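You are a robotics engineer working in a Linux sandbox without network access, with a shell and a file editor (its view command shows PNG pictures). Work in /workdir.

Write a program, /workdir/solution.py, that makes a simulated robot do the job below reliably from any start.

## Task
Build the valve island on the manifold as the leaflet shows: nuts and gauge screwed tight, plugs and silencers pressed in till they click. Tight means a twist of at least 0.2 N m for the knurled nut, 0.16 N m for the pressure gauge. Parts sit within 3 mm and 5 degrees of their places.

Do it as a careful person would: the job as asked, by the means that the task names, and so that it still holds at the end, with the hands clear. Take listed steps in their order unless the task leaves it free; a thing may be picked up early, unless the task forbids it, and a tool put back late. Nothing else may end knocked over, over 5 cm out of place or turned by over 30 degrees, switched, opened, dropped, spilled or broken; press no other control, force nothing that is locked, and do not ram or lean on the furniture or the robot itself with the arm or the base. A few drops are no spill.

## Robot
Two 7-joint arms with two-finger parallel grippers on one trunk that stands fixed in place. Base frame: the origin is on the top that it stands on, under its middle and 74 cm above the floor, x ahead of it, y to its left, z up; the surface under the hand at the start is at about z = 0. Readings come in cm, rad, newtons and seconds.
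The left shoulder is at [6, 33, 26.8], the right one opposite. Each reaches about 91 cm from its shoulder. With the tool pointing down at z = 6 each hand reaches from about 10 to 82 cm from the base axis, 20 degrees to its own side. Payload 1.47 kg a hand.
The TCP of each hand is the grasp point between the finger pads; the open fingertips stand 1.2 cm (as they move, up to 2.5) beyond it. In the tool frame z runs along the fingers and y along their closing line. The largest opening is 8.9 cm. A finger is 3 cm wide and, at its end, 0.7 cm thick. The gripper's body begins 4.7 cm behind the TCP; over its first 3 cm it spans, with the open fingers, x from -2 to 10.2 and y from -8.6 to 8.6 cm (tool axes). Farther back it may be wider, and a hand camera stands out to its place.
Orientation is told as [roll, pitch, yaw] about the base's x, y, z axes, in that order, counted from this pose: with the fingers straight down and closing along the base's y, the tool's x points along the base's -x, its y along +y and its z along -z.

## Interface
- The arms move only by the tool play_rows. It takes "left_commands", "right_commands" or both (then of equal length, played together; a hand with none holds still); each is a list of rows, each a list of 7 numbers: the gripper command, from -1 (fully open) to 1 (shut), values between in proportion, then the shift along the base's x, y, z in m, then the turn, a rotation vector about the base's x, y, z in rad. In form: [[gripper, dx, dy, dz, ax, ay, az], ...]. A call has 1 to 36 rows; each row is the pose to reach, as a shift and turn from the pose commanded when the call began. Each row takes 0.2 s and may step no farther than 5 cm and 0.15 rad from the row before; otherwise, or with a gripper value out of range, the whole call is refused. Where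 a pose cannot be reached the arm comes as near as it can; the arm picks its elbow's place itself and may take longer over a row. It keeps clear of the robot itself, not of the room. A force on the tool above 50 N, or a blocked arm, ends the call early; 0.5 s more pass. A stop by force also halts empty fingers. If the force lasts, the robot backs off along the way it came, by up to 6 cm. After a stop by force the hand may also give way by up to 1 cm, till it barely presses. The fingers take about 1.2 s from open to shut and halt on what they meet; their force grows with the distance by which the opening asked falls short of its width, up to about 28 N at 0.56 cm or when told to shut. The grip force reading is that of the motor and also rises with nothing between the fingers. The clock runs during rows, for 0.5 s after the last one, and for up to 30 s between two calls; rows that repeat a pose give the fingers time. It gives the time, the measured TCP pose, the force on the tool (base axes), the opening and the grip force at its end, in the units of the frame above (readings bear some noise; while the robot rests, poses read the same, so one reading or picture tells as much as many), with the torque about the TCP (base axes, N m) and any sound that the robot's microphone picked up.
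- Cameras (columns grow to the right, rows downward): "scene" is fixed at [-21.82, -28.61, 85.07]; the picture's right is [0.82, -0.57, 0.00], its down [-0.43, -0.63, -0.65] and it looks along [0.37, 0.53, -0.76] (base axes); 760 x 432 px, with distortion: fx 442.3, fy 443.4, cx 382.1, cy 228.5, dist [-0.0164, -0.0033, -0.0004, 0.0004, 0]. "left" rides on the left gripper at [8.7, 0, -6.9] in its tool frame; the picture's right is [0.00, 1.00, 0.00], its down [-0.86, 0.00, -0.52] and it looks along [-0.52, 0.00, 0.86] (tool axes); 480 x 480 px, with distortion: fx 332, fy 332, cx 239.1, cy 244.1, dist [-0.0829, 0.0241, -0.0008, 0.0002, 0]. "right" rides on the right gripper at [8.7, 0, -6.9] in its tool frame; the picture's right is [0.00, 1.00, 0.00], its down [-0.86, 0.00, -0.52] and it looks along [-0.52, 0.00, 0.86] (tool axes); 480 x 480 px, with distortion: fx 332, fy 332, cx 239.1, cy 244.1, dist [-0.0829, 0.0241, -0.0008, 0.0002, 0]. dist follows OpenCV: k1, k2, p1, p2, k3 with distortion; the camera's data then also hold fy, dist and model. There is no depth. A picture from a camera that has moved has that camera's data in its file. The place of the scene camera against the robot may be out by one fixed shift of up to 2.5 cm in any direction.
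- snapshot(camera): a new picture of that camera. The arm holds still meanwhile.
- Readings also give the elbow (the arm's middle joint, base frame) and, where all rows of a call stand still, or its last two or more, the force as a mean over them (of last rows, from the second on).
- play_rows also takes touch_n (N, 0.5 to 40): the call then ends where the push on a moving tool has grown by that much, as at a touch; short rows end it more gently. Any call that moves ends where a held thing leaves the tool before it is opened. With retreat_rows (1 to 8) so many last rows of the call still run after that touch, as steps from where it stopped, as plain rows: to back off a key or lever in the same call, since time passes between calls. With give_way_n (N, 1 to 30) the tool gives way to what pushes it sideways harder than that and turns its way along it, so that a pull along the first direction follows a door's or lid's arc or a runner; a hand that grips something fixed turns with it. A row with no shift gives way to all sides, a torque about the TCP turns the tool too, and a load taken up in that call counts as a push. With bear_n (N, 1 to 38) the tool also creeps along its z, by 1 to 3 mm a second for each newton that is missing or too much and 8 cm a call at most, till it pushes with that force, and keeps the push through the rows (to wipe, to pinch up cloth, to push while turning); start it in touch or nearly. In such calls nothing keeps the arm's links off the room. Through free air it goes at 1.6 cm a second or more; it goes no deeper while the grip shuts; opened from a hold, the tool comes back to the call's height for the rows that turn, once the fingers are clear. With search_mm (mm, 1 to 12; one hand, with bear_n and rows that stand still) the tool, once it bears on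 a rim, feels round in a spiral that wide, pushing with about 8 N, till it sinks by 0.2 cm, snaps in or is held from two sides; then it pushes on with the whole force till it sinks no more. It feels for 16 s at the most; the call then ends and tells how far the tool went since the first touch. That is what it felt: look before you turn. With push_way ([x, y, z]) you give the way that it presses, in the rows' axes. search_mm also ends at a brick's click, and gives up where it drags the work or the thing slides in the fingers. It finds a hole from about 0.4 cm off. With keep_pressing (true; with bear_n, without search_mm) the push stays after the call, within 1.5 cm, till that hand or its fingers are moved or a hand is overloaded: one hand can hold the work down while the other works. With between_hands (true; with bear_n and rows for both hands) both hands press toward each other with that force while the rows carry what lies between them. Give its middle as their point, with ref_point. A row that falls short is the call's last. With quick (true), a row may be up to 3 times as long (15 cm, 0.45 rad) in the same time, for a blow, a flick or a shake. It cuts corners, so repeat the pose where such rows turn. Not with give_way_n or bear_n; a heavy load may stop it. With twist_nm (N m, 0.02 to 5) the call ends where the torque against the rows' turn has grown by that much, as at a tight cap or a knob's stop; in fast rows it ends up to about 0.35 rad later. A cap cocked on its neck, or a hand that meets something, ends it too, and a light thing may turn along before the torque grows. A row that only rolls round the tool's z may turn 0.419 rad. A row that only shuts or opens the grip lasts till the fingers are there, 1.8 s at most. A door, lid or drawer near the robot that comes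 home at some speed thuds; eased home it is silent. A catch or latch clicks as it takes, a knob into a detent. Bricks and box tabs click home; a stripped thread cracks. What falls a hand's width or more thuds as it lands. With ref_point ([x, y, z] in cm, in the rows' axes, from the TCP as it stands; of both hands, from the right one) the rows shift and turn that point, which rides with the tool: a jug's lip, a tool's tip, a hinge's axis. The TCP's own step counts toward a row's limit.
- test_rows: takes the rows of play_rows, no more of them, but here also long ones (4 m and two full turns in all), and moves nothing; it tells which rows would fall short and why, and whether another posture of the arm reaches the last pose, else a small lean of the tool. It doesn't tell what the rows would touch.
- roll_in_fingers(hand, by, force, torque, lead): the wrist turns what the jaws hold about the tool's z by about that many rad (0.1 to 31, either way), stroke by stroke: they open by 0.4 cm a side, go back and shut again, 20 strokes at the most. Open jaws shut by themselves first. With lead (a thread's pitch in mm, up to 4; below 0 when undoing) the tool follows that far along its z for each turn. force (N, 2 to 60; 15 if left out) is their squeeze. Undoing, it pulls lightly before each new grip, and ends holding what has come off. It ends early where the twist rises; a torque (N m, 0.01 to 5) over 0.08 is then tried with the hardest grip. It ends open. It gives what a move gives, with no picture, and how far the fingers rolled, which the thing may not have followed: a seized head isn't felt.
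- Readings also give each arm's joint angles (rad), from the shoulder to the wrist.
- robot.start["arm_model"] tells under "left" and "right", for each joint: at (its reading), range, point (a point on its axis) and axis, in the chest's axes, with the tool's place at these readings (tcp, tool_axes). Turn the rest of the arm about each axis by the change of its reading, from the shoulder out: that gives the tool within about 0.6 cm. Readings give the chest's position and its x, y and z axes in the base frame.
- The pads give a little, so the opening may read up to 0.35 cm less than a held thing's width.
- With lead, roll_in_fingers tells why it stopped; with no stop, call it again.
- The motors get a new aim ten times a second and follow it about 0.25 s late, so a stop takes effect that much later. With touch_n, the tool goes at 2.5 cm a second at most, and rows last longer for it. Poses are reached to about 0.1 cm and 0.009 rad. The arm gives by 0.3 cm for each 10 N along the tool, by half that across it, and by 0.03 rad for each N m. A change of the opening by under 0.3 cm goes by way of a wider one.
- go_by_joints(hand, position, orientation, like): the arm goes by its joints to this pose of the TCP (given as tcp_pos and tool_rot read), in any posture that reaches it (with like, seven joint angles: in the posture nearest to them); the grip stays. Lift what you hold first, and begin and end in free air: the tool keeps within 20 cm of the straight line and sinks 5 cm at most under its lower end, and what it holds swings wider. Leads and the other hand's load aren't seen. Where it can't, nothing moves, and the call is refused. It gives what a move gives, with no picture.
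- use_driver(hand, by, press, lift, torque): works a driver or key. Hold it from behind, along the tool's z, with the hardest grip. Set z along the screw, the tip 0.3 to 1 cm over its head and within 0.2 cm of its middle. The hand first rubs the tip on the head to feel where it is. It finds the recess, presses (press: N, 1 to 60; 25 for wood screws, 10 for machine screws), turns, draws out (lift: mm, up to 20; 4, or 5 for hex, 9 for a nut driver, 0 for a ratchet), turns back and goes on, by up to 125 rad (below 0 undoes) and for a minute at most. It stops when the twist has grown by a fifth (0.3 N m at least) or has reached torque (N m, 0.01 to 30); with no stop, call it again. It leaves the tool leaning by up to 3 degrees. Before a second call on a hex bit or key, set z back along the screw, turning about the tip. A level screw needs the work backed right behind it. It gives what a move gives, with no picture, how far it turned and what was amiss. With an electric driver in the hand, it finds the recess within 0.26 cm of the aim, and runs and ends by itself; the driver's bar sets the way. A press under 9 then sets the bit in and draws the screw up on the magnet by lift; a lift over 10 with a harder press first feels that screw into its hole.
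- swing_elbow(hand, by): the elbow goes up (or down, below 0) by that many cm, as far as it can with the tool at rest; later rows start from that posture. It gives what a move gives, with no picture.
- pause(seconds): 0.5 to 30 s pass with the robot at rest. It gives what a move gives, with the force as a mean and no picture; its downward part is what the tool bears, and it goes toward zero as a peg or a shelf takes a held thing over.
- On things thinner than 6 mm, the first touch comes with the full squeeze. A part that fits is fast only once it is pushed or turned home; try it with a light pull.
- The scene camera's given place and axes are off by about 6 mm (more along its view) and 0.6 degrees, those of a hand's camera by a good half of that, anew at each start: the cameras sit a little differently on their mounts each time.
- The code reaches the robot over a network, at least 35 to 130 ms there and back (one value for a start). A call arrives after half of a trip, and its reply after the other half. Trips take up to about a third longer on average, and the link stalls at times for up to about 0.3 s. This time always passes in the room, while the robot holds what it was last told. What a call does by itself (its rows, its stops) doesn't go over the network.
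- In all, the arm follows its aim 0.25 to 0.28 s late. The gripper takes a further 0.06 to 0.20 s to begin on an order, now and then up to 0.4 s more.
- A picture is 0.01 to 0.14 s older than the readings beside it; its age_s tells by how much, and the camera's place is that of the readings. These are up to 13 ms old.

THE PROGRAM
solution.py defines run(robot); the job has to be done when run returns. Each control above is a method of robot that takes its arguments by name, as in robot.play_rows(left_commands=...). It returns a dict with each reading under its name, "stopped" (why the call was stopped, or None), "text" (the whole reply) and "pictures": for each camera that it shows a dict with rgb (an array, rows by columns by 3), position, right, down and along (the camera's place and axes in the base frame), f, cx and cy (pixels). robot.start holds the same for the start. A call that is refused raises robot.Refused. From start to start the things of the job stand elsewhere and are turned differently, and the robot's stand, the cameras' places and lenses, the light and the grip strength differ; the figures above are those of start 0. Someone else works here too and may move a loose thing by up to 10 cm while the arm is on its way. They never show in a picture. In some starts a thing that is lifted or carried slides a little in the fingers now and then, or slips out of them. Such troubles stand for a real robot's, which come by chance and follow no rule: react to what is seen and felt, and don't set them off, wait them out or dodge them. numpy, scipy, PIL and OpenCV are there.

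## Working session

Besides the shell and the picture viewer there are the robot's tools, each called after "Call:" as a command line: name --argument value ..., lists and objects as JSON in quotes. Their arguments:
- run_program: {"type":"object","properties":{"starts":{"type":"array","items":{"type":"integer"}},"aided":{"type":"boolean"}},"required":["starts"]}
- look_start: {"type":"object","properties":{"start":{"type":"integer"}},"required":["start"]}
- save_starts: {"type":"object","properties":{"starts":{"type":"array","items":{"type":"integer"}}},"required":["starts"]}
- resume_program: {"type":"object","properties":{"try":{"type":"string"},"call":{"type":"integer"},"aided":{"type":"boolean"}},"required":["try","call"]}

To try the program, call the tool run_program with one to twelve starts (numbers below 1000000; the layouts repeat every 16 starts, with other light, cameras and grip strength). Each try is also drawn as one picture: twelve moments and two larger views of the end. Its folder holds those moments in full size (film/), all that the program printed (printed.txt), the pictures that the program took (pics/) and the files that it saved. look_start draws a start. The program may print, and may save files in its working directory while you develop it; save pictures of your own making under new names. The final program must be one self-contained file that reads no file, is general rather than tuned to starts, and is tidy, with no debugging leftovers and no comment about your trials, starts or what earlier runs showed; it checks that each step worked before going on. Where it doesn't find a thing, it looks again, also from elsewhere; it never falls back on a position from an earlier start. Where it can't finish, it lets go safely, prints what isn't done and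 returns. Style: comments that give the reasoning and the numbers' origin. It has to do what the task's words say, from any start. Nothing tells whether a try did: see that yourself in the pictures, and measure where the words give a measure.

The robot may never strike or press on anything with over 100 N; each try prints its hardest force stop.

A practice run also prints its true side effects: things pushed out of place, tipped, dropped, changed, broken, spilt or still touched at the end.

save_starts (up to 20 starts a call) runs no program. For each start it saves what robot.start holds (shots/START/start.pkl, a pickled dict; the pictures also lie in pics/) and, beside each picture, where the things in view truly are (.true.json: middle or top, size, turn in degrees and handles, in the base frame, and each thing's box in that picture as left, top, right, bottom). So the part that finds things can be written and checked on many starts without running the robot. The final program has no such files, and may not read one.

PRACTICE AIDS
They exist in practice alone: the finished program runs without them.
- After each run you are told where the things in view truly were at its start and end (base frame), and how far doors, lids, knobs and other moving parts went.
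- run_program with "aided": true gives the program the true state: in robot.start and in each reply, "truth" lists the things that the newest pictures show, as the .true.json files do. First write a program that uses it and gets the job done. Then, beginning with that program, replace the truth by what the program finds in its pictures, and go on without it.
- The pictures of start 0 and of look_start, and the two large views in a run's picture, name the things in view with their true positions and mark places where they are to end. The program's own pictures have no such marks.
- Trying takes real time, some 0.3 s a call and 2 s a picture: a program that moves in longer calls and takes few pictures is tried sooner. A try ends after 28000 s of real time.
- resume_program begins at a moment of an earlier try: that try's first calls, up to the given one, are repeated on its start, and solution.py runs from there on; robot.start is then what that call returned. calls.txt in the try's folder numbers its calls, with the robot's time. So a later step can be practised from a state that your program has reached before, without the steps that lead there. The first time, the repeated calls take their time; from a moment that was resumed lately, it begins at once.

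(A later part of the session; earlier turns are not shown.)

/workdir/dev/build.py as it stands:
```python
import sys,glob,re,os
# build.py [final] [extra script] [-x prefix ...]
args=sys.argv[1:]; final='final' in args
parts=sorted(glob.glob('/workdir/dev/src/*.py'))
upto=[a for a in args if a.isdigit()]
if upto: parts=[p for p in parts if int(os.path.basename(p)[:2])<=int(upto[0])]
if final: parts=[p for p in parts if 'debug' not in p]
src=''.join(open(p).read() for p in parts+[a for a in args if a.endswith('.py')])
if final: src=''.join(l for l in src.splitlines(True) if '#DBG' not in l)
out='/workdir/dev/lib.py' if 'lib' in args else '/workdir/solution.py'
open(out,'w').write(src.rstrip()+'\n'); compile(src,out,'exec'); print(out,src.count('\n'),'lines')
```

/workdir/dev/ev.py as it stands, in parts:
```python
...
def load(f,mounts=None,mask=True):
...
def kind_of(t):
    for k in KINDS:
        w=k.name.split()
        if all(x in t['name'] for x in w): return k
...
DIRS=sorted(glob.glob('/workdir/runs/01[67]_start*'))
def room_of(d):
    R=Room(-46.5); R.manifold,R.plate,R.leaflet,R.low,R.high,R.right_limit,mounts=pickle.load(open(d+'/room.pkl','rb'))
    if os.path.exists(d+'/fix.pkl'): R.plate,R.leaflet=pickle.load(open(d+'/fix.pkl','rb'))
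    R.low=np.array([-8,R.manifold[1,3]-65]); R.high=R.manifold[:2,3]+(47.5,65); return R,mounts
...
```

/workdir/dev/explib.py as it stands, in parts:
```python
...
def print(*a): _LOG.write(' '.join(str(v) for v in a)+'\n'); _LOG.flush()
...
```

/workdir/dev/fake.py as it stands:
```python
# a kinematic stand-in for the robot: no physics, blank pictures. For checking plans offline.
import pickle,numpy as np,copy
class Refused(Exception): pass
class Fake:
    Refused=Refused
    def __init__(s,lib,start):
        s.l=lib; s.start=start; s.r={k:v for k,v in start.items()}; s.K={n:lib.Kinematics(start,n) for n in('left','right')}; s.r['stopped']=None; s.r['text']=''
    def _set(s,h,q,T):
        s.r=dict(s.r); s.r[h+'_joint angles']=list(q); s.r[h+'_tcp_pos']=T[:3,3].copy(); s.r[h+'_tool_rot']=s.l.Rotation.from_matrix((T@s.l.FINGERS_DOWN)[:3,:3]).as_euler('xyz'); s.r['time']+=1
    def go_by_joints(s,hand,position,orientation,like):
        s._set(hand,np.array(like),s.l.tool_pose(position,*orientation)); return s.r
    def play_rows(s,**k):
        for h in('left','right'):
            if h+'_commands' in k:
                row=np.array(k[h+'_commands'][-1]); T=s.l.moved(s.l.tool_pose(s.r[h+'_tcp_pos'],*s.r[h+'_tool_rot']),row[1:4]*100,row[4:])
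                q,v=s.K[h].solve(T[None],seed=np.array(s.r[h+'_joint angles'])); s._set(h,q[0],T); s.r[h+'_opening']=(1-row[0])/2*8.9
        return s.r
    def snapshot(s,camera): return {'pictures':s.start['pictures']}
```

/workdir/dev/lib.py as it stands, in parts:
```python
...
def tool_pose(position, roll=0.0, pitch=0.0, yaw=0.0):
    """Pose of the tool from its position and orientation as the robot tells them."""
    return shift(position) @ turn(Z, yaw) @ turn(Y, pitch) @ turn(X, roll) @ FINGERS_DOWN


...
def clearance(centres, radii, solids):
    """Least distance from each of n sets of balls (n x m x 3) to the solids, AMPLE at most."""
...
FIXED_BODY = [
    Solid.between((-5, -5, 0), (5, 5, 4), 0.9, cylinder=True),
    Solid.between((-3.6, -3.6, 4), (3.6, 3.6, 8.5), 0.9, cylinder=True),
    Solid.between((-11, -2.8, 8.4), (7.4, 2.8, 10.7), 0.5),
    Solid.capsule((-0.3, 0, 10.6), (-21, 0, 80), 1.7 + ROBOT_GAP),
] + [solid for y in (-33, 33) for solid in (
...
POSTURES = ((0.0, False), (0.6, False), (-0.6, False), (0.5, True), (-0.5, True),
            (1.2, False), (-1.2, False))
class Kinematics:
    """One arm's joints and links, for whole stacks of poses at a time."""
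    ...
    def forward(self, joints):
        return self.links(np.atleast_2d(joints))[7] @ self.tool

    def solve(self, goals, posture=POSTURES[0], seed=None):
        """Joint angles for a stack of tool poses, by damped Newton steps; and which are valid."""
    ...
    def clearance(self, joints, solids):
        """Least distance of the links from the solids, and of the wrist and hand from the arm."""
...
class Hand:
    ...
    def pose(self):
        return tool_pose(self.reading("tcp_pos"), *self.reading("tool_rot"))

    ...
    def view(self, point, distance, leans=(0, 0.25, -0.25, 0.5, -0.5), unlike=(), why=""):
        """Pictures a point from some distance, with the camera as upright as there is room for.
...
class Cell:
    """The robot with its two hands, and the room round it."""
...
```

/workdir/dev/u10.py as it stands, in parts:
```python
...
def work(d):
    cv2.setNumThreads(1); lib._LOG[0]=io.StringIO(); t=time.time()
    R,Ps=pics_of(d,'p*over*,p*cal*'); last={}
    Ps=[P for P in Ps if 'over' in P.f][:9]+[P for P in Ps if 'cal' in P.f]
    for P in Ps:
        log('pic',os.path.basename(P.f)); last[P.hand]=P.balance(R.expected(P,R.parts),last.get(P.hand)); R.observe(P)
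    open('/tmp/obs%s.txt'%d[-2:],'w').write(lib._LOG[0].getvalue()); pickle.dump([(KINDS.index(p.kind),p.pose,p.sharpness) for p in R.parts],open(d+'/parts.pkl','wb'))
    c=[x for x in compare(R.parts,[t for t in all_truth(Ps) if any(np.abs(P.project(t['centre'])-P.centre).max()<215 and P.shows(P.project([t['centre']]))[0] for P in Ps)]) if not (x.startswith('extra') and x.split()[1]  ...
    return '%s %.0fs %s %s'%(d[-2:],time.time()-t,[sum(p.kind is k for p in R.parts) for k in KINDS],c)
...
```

```bash
cd /workdir/dev; export OMP_NUM_THREADS=1 OPENBLAS_NUM_THREADS=1; python build.py lib; cat > /tmp/l1.py <<'E'
from ev import *
for d in DIRS:
    R,m=room_of(d); parts=pickle.load(open(d+'/parts.pkl','rb'))
    # all truth
    T=[]
    for f in sorted(glob.glob(d+'/p*.pkl')):
        for t in pickle.load(open(f,'rb'))['truth'] or []:
            if kind_of(t) and not any(u['name']==t['name'] and np.linalg.norm(np.subtract(u['centre'],t['centre']))<0.5 for u in T): T.append(t)
    s=int(d[-2:])
    print('start',s,'L%d'%(s%16),'man',R.manifold[:2,3],'n',len(parts),len(T))
    out=[]
    for t in T:
        c=np.array(t['centre']); dl=np.hypot(c[0]-6,c[1]-33); dr=np.hypot(c[0]-6,c[1]+33)
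        flag=''
        if t['tilt']>2: flag+=' T%d'%t['tilt']
        if min(dl,dr)<24: flag+=' near%.0f'%min(dl,dr)
        if np.hypot(c[0],c[1])<16: flag+=' mast'
        if min(dl,dr)>62: flag+=' far'
        if flag: out.append('%s(%.0f,%.0f)%s'%(kind_of(t).name.split()[-1],c[0],c[1],flag))
    print('    ','; '.join(out))
E
cp /tmp/l1.py l1.py; python l1.py
```

```text
/workdir/dev/lib.py 1565 linesTraceback (most recent call last):
  File "/workdir/dev/l1.py", line 7, in <module>
    for t in pickle.load(open(f,'rb'))['truth'] or []:
             ~~~~~~~~~~~~~~~~~~~~~~~~~^^^^^^^^^
TypeError: list indices must be integers or slices, not str
```

```bash
cd /workdir/dev; export OMP_NUM_THREADS=1 OPENBLAS_NUM_THREADS=1; sed -i "s#/p\*.pkl#/p[0-9]*.pkl#" l1.py ev.py; python l1.py
```

```text
start 28 L12 man [ 26. -11.] n 19 19
     valve(13,2) mast; valve(25,19) near24; coil(6,16) near17; coil(24,37) near18; nut(27,-41) near23; plug(42,-51) T90
start 29 L13 man [30.99 24.02] n 19 17
     valve(57,72) far; coil(19,30) near14; coil(20,47) near20; plug(25,-23) near21
start 30 L14 man [31.   23.99] n 19 17
     valve(20,30) near15; coil(6,47) near14; plug(21,24) near18; plug(45,5) T90
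start 31 L15 man [ 26. -21.] n 16 18
     valve(20,16) near22; valve(4,10) near23 mast; plug(19,-34) near13; silencer(6,-56) near23
start 32 L0 man [21. 24.] n 17 18
     coil(16,50) near19; valve(7,52) near19; plug(9,8) mast; plug(11,-18) near15; silencer(29,26) near24
start 33 L1 man [ 26.02 -21.  ] n 16 19
     valve(29,33) near23; valve(9,-7) mast; plug(19,-15) T90 near22; gauge(6,-53) near20
start 34 L2 man [ 26. -21.] n 14 19
     coil(12,-5) mast; valve(10,-19) near14; valve(5,12) near21 mast; coil(18,25) near15; plug(42,-48) T90; plug(13,-49) near17
start 35 L3 man [31.   23.99] n 19 16
     coil(17,26) near13; coil(24,42) near21
start 36 L4 man [ 26.   -21.02] n 18 17
     valve(12,-6) mast; valve(2,12) near21 mast; nut(24,-48) near23; plug(13,-45) near14; plug(14,-51) near20
start 37 L5 man [31. 24.] n 19 16
     valve(11,54) near22; coil(19,43) near17; plug(18,30) near12; plug(28,-25) near24; plug(22,-17) T36 near23
start 38 L6 man [ 26.01 -10.99] n 18 16
     valve(15,-4) mast; valve(6,18) near15; coil(18,14) near22; valve(9,7) mast; nut(24,-37) near19; plug(13,-14) near20; nut(28,-43) near24; plug(42,-42) T90
start 39 L7 man [ 26.   -10.99] n 19 18
     coil(21,37) near16; valve(9,8) mast; valve(12,17) near17; nut(24,-36) near18; nut(24,-47) near23; plug(33,-59) T90; plug(15,-49) near18
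start 40 L8 man [ 26.01 -15.99] n 17 19
     coil(8,-9) mast; coil(12,24) near10; plug(16,-44) near15; silencer(16,-22) near15
start 41 L9 man [ 21.   -10.99] n 16 16
     coil(6,18) near15; valve(24,45) near21; nut(20,-36) near14; plug(11,-53) near21; nut(28,-39) near23; nut(20,-46) near19; plug(10,-47) near14
start 42 L10 man [20.99  3.98] n 19 17
     valve(20,32) near14; coil(7,9) near24 mast; valve(7,53) near20; valve(10,24) near10; plug(9,-19) T90 near14; nut(21,-22) near18; plug(9,-9) mast; nut(22,-30) near16; nut(26,-36) near20
start 43 L11 man [ 26. -16.] n 17 17
     valve(14,23) near13; coil(16,13) near22; plug(14,-18) near17; plug(17,-50) near20
```

```bash
cd /workdir/dev; export OMP_NUM_THREADS=1 OPENBLAS_NUM_THREADS=1; for s in 39 41 42; do grep -B4 -A2 "refused" ../runs/017_start$s/log.txt | cut -c1-220; echo; grep -i -B1 -A1 "refus\|no way" ../runs/017_start$s/calls.txt | cut -c1-400; done; grep -h "go dq" ../runs/01[67]*/log.txt | awk '{print $5}' | sort -n | awk '{a[NR]=$1} END{print NR, a[int(NR*0.5)], a[int(NR*0.9)], a[int(NR*0.97)], a[int(NR*0.99)], a[NR]}'; grep -H "go dq" ../runs/01[67]*/log.txt | awk '$5>0.15 || $6>0.15' | grep -v "dq 0.0\|dq 0.1" | cut -c1-230
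```

```text
  95.4      r go dq 0.05 [21.69, -49.25, 10.39] err [-0.01  0.02 -0.01] F [-0.2, 0.5, -0.4] Tz 0.01 op 4.99 0.00 q3,7 0.05 -2.41  
  95.4    picture 17 right nut
  96.7      r go dq 0.06 [27.0, -46.15, 10.34] err [-0.    0.02 -0.06] F [-0.1, -0.3, -0.1] Tz -0.01 op 4.99 0.10 q3,7 0.06 -2.24  
  96.7    picture 18 right nut
  96.7 no view nut [ 24.2 -35.7   2.8] the right arm was refused its way: it found no way there; nothing moved
  99.2      r go dq 0.03 [30.69, -31.43, 10.58] err [ 0.03  0.05 -0.05] F [1.2, -1.1, 0.3] Tz 0.01 op 4.99 0.10 q3,7 -0.03 -2.28  
  99.2    picture 19 right silencer

  61.8      r go dq 0.02 [11.95, -47.42, 10.1] err [-0.06 -0.   -0.01] F [-0.1, -0.4, 0.2] Tz -0.02 op 5.01 0.10 q3,7 0.02 2.64  
  61.8    picture 13 right plug
  63.3      r go dq 0.03 [27.46, -46.5, 11.5] err [0.01 0.01 0.01] F [0.3, -0.5, 0.7] Tz -0.04 op 5.01 0.10 q3,7 0.03 2.56  
  63.3    picture 14 right nut
  63.3 no view nut [ 19.8 -45.8   2.8] the right arm was refused its way: it found no way there; nothing moved
  65.7      r go dq 0.02 [37.54, -37.5, 10.28] err [-0.01  0.05 -0.01] F [0.1, 0.0, 0.2] Tz -0.04 op 5.01 0.10 q3,7 0.00 1.67  
  65.7    picture 15 right other

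  73.4      r go dq 0.01 [24.11, -30.65, 10.6] err [ 0.01 -0.   -0.03] F [0.2, -0.6, 0.1] Tz 0.00 op 4.99 0.10 q3,7 0.01 0.08  
  73.4    picture 14 right nut
  76.6      r go dq 0.03 [37.32, -26.94, 8.89] err [ 0.01 -0.02 -0.03] F [0.1, 0.8, -0.3] Tz -0.04 op 4.99 0.00 q3,7 0.03 2.03  
  76.6    picture 15 right plug
  76.6 no view nut [ 21.  -22.3   2.8] the right arm was refused its way: it found no way there; nothing moved
  79.0      r go dq 0.02 [29.45, -22.55, 11.01] err [-0.   -0.05 -0.02] F [-0.4, 0.1, 0.2] Tz 0.01 op 4.99 0.10 q3,7 -0.02 2.00  
  79.0    picture 16 right nut

804 0.02 0.07 0.11 0.18 2.33
../runs/016_start32/log.txt:  77.6      r go dq 0.24 [44.84, -7.55, 9.87] err [-0.01 -0.01  0.05] F [-0.9, -0.1, 0.1] Tz 0.01 op 5.01 0.10 q3,7 0.24 1.69  
../runs/016_start32/log.txt:  79.0      r go dq 0.21 [37.6, -7.53, 9.19] err [0.02 0.   0.07] F [0.3, 0.1, -0.9] Tz -0.02 op 5.01 0.10 q3,7 0.21 1.71  
../runs/016_start35/log.txt: 102.0      l go dq 0.27 [44.03, 16.87, 9.91] err [0.05 0.   0.02] F [0.7, -0.3, 0.4] Tz -0.01 op 5.02 0.00 q3,7 -0.27 -0.39  
../runs/017_start36/log.txt:  92.9      r go dq 0.22 [34.02, -66.19, 11.07] err [-0.04  0.02 -0.01] F [-0.6, 0.4, 0.0] Tz -0.02 op 4.98 0.00 q3,7 -0.22 2.65  
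../runs/017_start38/log.txt:  89.8      r go dq 0.26 [16.23, -1.2, 9.74] err [ 0.02  0.01 -0.02] F [0.3, -0.1, -0.3] Tz 0.01 op 5.01 0.00 q3,7 0.26 0.05  
../runs/017_start39/log.txt:  22.0      r go dq 2.32 [24.2, -48.15, 39.49] err [-0.03  0.04  0.03] F [0.3, 0.3, 0.1] Tz 0.02 op 8.89 0.10 q3,7 0.15 2.35  
../runs/017_start42/log.txt:  18.7      r go dq 2.33 [24.11, -48.17, 39.29] err [-0.03 -0.01 -0.06] F [0.2, -1.1, 0.1] Tz 0.02 op 8.88 0.10 q3,7 0.15 2.34  
```

```bash
cd /workdir/dev; export OMP_NUM_THREADS=1 OPENBLAS_NUM_THREADS=1; cat pm.py; rm -f /tmp/a.png; python pm.py /tmp/a.png 3 1 - ../runs/017_start39/p015_nut.pkl ../runs/017_start39/p017_nut.pkl ../runs/017_start39/p007_cal.pkl
```

```text
import sys,cv2,numpy as np,pickle
# usage: pm.py out cols scale crop(x0,y0,x1,y1 or -) files...
out,cols,sc,crop=sys.argv[1],int(sys.argv[2]),float(sys.argv[3]),sys.argv[4]
ims=[]
for f in sys.argv[5:]:
    if f.endswith('.pkl'):
        d=pickle.load(open(f,'rb')); im=(cv2.imdecode(d['pic']['rgb'],1) if 'pic' in d else list(d['pictures'].values())[0]['rgb'])[...,::-1].copy()
    else: im=cv2.imread(f)
    if crop!='-':
        a,b,c,e=map(int,crop.split(',')); im=im[b:e,a:c]
    im=cv2.resize(im,None,fx=sc,fy=sc,interpolation=cv2.INTER_CUBIC if sc>1 else cv2.INTER_AREA)
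    cv2.putText(im,'/'.join(f.split('/')[-2:])[4:-4],(3,14),0,0.5,(0,255,255),1)
    ims.append(im)
H=max(i.shape[0] for i in ims);W=max(i.shape[1] for i in ims)
ims=[cv2.copyMakeBorder(i,0,H-i.shape[0],0,W-i.shape[1],0) for i in ims]
while len(ims)%cols: ims.append(ims[0]*0)
cv2.imwrite(out,np.vstack([np.hstack(ims[i:i+cols]) for i in range(0,len(ims),cols)]))
```

View /tmp/a.png

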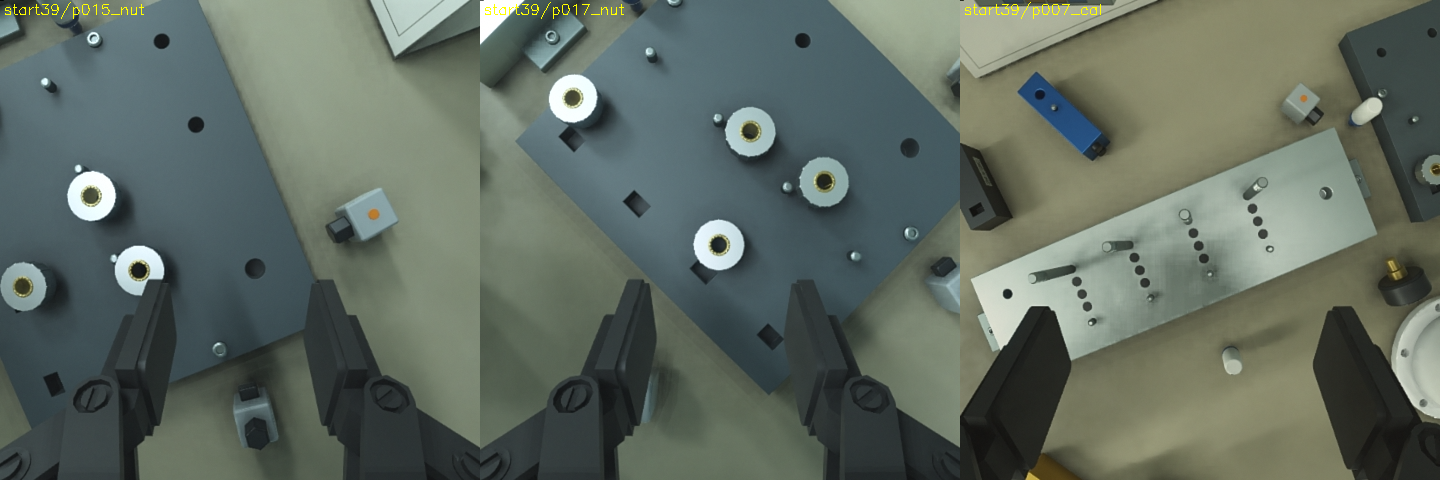

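```bash
cd /workdir/dev; export OMP_NUM_THREADS=1 OPENBLAS_NUM_THREADS=1; cat > l2.py <<'E'
from ev import *
from fake import Fake
for d,f,p in (('017_start39','p018_nut',(24.2,-35.7,2.8)),('017_start41','p014_nut',(19.8,-45.8,2.8)),('017_start42','p015_plug',(21,-22.3,2.8))):
    d='../runs/'+d; st=pickle.load(open(d+'/start.pkl','rb')); D=pickle.load(open(d+'/'+f+'.pkl','rb'))
    for leans in [(-0.54,-0.25,0),(-0.54,0,0.3),(0,-0.25,-0.54),(-0.8,-0.54,0)]:
        F=Fake(lib,st); c=Cell(F); R,m=room_of(d); c.room=R
        F.r.update({k:v for k,v in D.items() if k.startswith(('left','right'))}); c.reply=F.r
        for h in c.hands: h.mount=m[h.name]; h.aim=h.pose
        c.left.parked=True; h=c.right; legs=[]
        go=h.go
        def g(j): legs.append(j); go(j)
        h.go=g; h.look=lambda why='':None; q0=h.joints; p0=h.pose[:3,3]
        h.view(np.array(p),18,leans=leans)
        print(d[-2:],leans,'from',q0,p0)
        for j in legs: print('      ',j,h.arm.forward(j)[0,:3,3])
E
python l2.py; grep -B3 -A3 "dq 2.3" ../runs/017_start39/log.txt | cut -c1-200; sed -n 1,30p ../runs/017_start39/calls.txt | cut -c1-250
```

```text
39 (-0.54, -0.25, 0) from [-1.01 -0.51  0.06  2.94  0.7   0.95 -2.24] [ 27.   -46.15  10.34]
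       [-0.56 -1.15  0.6   3.1   0.59  1.18 -1.72] [ 24.53 -34.87  11.13]
39 (-0.54, 0, 0.3) from [-1.01 -0.51  0.06  2.94  0.7   0.95 -2.24] [ 27.   -46.15  10.34]
       [-0.56 -1.15  0.6   3.1   0.59  1.18 -1.72] [ 24.53 -34.87  11.13]
39 (0, -0.25, -0.54) from [-1.01 -0.51  0.06  2.94  0.7   0.95 -2.24] [ 27.   -46.15  10.34]
       [-0.9  -0.75  0.    3.06  0.51  1.16 -2.37] [ 22.84 -38.94  10.4 ]
39 (-0.8, -0.54, 0) from [-1.01 -0.51  0.06  2.94  0.7   0.95 -2.24] [ 27.   -46.15  10.34]
       [-0.34 -0.55  0.    2.89  0.13  1.04  0.37] [ 26.34 -37.81  10.62]
41 (-0.54, -0.25, 0) from [-0.58 -0.61  0.03  2.93  0.02  0.83  2.56] [ 27.46 -46.5   11.5 ]
       [-0.54 -0.59  0.    2.89 -0.16  1.09  2.7 ] [ 21.66 -45.81  11.31]
41 (-0.54, 0, 0.3) from [-0.58 -0.61  0.03  2.93  0.02  0.83  2.56] [ 27.46 -46.5   11.5 ]
       [-1.25 -1.19  0.6   3.1   0.59  1.22  1.92] [ 19.15 -45.81  11.49]
41 (0, -0.25, -0.54) from [-0.58 -0.61  0.03  2.93  0.02  0.83  2.56] [ 27.46 -46.5   11.5 ]
       [-0.25 -0.35  0.    2.78 -0.34  1.18  2.7 ] [ 23.41 -44.31  10.59]
41 (-0.8, -0.54, 0) from [-0.58 -0.61  0.03  2.93  0.02  0.83  2.56] [ 27.46 -46.5   11.5 ]
       [-1.08 -0.7   0.    2.98  0.23  1.05  0.74] [ 18.71 -48.45  11.03]
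42 (-0.54, -0.25, 0) from [ 0.36 -0.31  0.03  2.88 -0.99  0.59  2.03] [ 37.32 -26.94   8.89]
       [ 0.13 -1.14  0.6   3.1   0.59  1.17  0.16] [ 21.5  -22.45  11.03]
42 (-0.54, 0, 0.3) from [ 0.36 -0.31  0.03  2.88 -0.99  0.59  2.03] [ 37.32 -26.94   8.89]
       [ 0.13 -1.14  0.6   3.1   0.59  1.17  0.16] [ 21.5  -22.45  11.03]
42 (0, -0.25, -0.54) from [ 0.36 -0.31  0.03  2.88 -0.99  0.59  2.03] [ 37.32 -26.94   8.89]
       [ 0.87 -0.21  0.    2.66 -0.16  1.22  2.94] [ 22.32 -18.73  10.12]
42 (-0.8, -0.54, 0) from [ 0.36 -0.31  0.03  2.88 -0.99  0.59  2.03] [ 37.32 -26.94   8.89]
       [ 0.33 -0.66  0.    2.96  0.2   1.05  0.6 ] [ 23.35 -23.43  10.63]
  15.4      r go dq 0.04 [36.57, -25.35, 41.67] err [-0.01  0.02  0.01] F [-0.5, -0.5, 0.6] Tz 0.01 op 8.89 0.00 q3,7 -0.02 -1.31  
  15.4    picture 0 right over
  15.4    ports (10, '[ 26.05 -10.59  -0.  ] yaw 0.1 tilt 0.0')
  22.0      r go dq 2.32 [24.2, -48.15, 39.49] err [-0.03  0.04  0.03] F [0.3, 0.3, 0.1] Tz 0.02 op 8.89 0.10 q3,7 0.15 2.35  
  22.0    picture 1 right over
  22.0    ports None
  25.1      r go dq 0.04 [38.57, -43.36, 67.91] err [-0.04 -0.02 -0.03] F [-0.5, -0.3, 0.1] Tz 0.01 op 8.89 0.00 q3,7 0.08 0.65  
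1 2.0 s play_rows
2 4.0 s play_rows
3 6.4 s go_by_joints
4 8.7 s go_by_joints
5 10.9 s go_by_joints
6 13.1 s go_by_joints
7 15.4 s go_by_joints
8 15.5 s snapshot
9 22.0 s go_by_joints
10 22.1 s snapshot
11 25.1 s go_by_joints
12 27.9 s go_by_joints
13 28.0 s snapshot
14 31.1 s go_by_joints
15 33.5 s go_by_joints
16 33.6 s snapshot
17 35.6 s go_by_joints
18 35.7 s snapshot
19 38.3 s go_by_joints
20 38.4 s snapshot
21 41.9 s go_by_joints
22 42.0 s snapshot
23 46.6 s go_by_joints
24 46.6 s snapshot
25 49.4 s go_by_joints
26 49.5 s snapshot
27 52.1 s go_by_joints
28 54.5 s go_by_joints
29 57.8 s go_by_joints
30 57.9 s snapshot
```

```bash
cd /workdir/dev; export OMP_NUM_THREADS=1 OPENBLAS_NUM_THREADS=1; cat > l3.py <<'E'
from ev import *
J=[]
for d in DIRS:
    for f in sorted(glob.glob(d+'/p[0-9]*.pkl')):
        D=pickle.load(open(f,'rb')); J.append(D[D['cam']+'_joint angles'])
        if ('39/p001' in f): print(D[D['cam']+'_joint angles'])
J=np.array(J); print(np.sort(J[:,3])[-20:]); print(J.min(0),J.max(0)); print(J[np.abs(J[:,2])>0.3])
st=pickle.load(open(DIRS[0]+'/start.pkl','rb')); K=Kinematics(st,'right'); print(K.limits)
for r in (10,12,14,16,18,20,22,24):
    for z in (4,12):
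        T=tool_pose((6+r,-33,z))[None]
        print(r,z,[(i,K.solve(T,p)[0][0].round(2).tolist(),round(K.clearance(K.solve(T,p)[0],FIXED_BODY)[0],1)) for i,p in enumerate(POSTURES) if i in(0,1,3,5) and K.solve(T,p)[1][0]])
E
python l3.py
```

```text
[-1.632, -1.045, 0.155, 2.398, -2.466, -1.194, 2.353]
[3.07 3.07 3.07 3.08 3.08 3.09 3.09 3.09 3.09 3.09 3.09 3.09 3.09 3.1  3.1  3.1  3.1  3.1  3.1  3.1 ]
[-1.64 -1.68 -0.56  0.78 -2.83 -1.2  -2.98] [1.67 0.89 1.2  3.1  2.93 2.39 2.99]
[[ 0.63 -0.73  0.61  2.08 -0.15  1.66  1.5 ]
 [-0.25 -0.49  0.59  2.8   0.38  0.79  1.19]
 [ 0.01 -0.85  0.59  3.02  0.55  0.95 -0.3 ]
 [ 0.37 -0.59  0.59  2.89  0.43  0.81 -0.21]
 [-0.82 -0.44 -0.49  2.85  2.83 -0.7   2.9 ]
 [-0.31 -0.78  0.59  1.93  0.62  2.39 -2.77]
 [ 0.58 -0.51 -0.52  2.84  2.79 -0.79 -1.98]
 [ 0.55 -0.4   0.54  2.79 -2.83 -0.72  2.  ]
 [ 0.19 -0.43  0.61  2.76  0.35  0.77  2.07]
 [ 0.78 -0.21  0.62  2.65 -0.38  1.02  2.42]
 [-0.25 -0.79  0.57  2.    0.61  2.33 -2.75]
 [ 0.06 -0.2   0.6   2.18  0.03  1.66  2.98]
 [-0.44 -0.35 -0.5   2.76  2.88 -0.71  1.25]
 [ 0.2  -1.38  1.2   2.76  1.15  1.52  1.33]
 [-0.06 -0.72  1.2   2.69  1.01  1.29  0.39]
 [ 0.22 -0.09  0.6   2.48  0.07  0.74  0.76]
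 [ 0.79 -0.12  0.65  2.61 -0.6   0.87  2.28]
 [-0.25 -0.75  0.59  1.98  0.6   2.3  -2.75]
 [ 0.08 -0.17  0.59  2.17  0.02  1.66  2.99]
 [-1.6  -1.01  0.59  3.09  0.58  1.05  0.4 ]
 [-0.15 -0.74  0.59  2.98  0.5   0.87  1.15]
 [-0.26 -0.49  0.59  2.81  0.38  0.79  1.18]
 [ 0.29 -0.73  0.59  2.99  0.51  0.85  0.4 ]
 [ 0.07 -0.35 -0.54  2.77  2.85 -0.7  -2.58]
 [-0.74 -1.09  0.61  3.07  0.6   1.15  0.09]
 [-0.54 -0.65  0.58  2.97  0.83  0.83  1.32]
 [-0.18 -0.14  0.61  2.54  0.12  0.72  1.51]
 [-0.41 -0.24 -0.56  2.67  2.93 -0.69 -2.37]
 [ 0.38 -0.39 -0.52  2.79  2.85 -0.71 -1.84]
 [ 1.61 -0.52 -0.5   2.88  2.78 -0.76 -2.11]
 [ 0.82 -0.28 -0.48  2.7   2.67 -0.49  0.73]]
[[-2.99  2.99]
 [-1.96  2.  ]
 [-2.99  2.99]
 [ 0.01  3.1 ]
 [-2.99  2.99]
 [-1.6   3.05]
 [-2.99  2.99]]
10 4 [(3, [-0.78, -0.41, 0.5, 3.05, -2.73, -0.49, -0.69], np.float64(-6.3))]
10 12 [(3, [-0.96, -0.83, 0.5, 2.98, -2.7, -0.98, -0.86], np.float64(-6.8))]
12 4 [(3, [-0.69, -0.3, 0.5, 2.97, -2.82, -0.46, -0.5], np.float64(-4.9))]
12 12 [(3, [-0.84, -0.68, 0.5, 2.9, -2.74, -0.9, -0.69], np.float64(-5.2))]
14 4 [(3, [-0.62, -0.2, 0.5, 2.89, -2.91, -0.44, -0.33], np.float64(-3.2))]
14 12 [(3, [-0.75, -0.56, 0.5, 2.83, -2.79, -0.84, -0.56], np.float64(-3.3))]
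16 4 []
16 12 [(3, [-0.69, -0.45, 0.5, 2.76, -2.85, -0.8, -0.44], np.float64(-1.3))]
18 4 []
18 12 [(1, [-0.49, -1.23, 0.6, 3.09, 0.59, 1.27, 2.68], np.float64(0.7)), (3, [-0.64, -0.35, 0.5, 2.69, -2.9, -0.78, -0.34], np.float64(0.7))]
20 4 [(5, [-0.77, -0.99, 1.2, 3.1, 1.17, 1.0, 2.42], np.float64(-2.6))]
20 12 [(1, [-0.5, -1.08, 0.6, 3.05, 0.57, 1.16, 2.7], np.float64(2.7)), (3, [-0.6, -0.26, 0.5, 2.62, -2.96, -0.76, -0.25], np.float64(2.7))]
22 4 [(1, [-0.4, -0.51, 0.6, 3.1, 0.56, 0.55, 2.79], np.float64(3.0)), (5, [-0.85, -0.84, 1.2, 3.03, 1.11, 0.88, 2.42], np.float64(-1.6))]
22 12 [(1, [-0.52, -0.94, 0.6, 2.99, 0.55, 1.06, 2.72], np.float64(3.0))]
24 4 [(1, [-0.44, -0.41, 0.6, 3.04, 0.49, 0.5, 2.82], np.float64(3.0)), (5, [-0.92, -0.7, 1.2, 2.97, 1.03, 0.77, 2.45], np.float64(-0.2))]
24 12 [(1, [-0.53, -0.81, 0.6, 2.94, 0.51, 0.98, 2.75], np.float64(3.0))]
```

```bash
cd /workdir; grep -rh -o "the torque grew[^\[]*" runs/0{09,10,11,12,13}*/log.txt runs/0{09,10,11,12,13}*/printed.txt 2>/dev/null | sort | uniq -c | head; grep -rh -o "the force on the tool changed[^\[]*" runs/0{06,08,09}*/ --include=*.txt | sort | uniq -c | head -5; ls runs/011_start10 runs/013_start10 | head -40; grep -n -i -B2 -A6 "torque grew" runs/011_start10/*.txt | cut -c1-330 | head -60
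```

```text
      1 the torque grew by the amount asked; the commanded pose is now the measured one 
      6 the force on the tool changed by as much as was asked; the commanded pose now lies on the row's line, as far along as the tool got 
runs/011_start10:
calls.txt
film
film.png
log.txt
pics
printed.txt
s000_pre.pkl
s001_pre2.pkl
s002_over.pkl
s003_done.pkl
solution.py

runs/013_start10:
calls.txt
film
film.png
log.txt
printed.txt
solution.py
```

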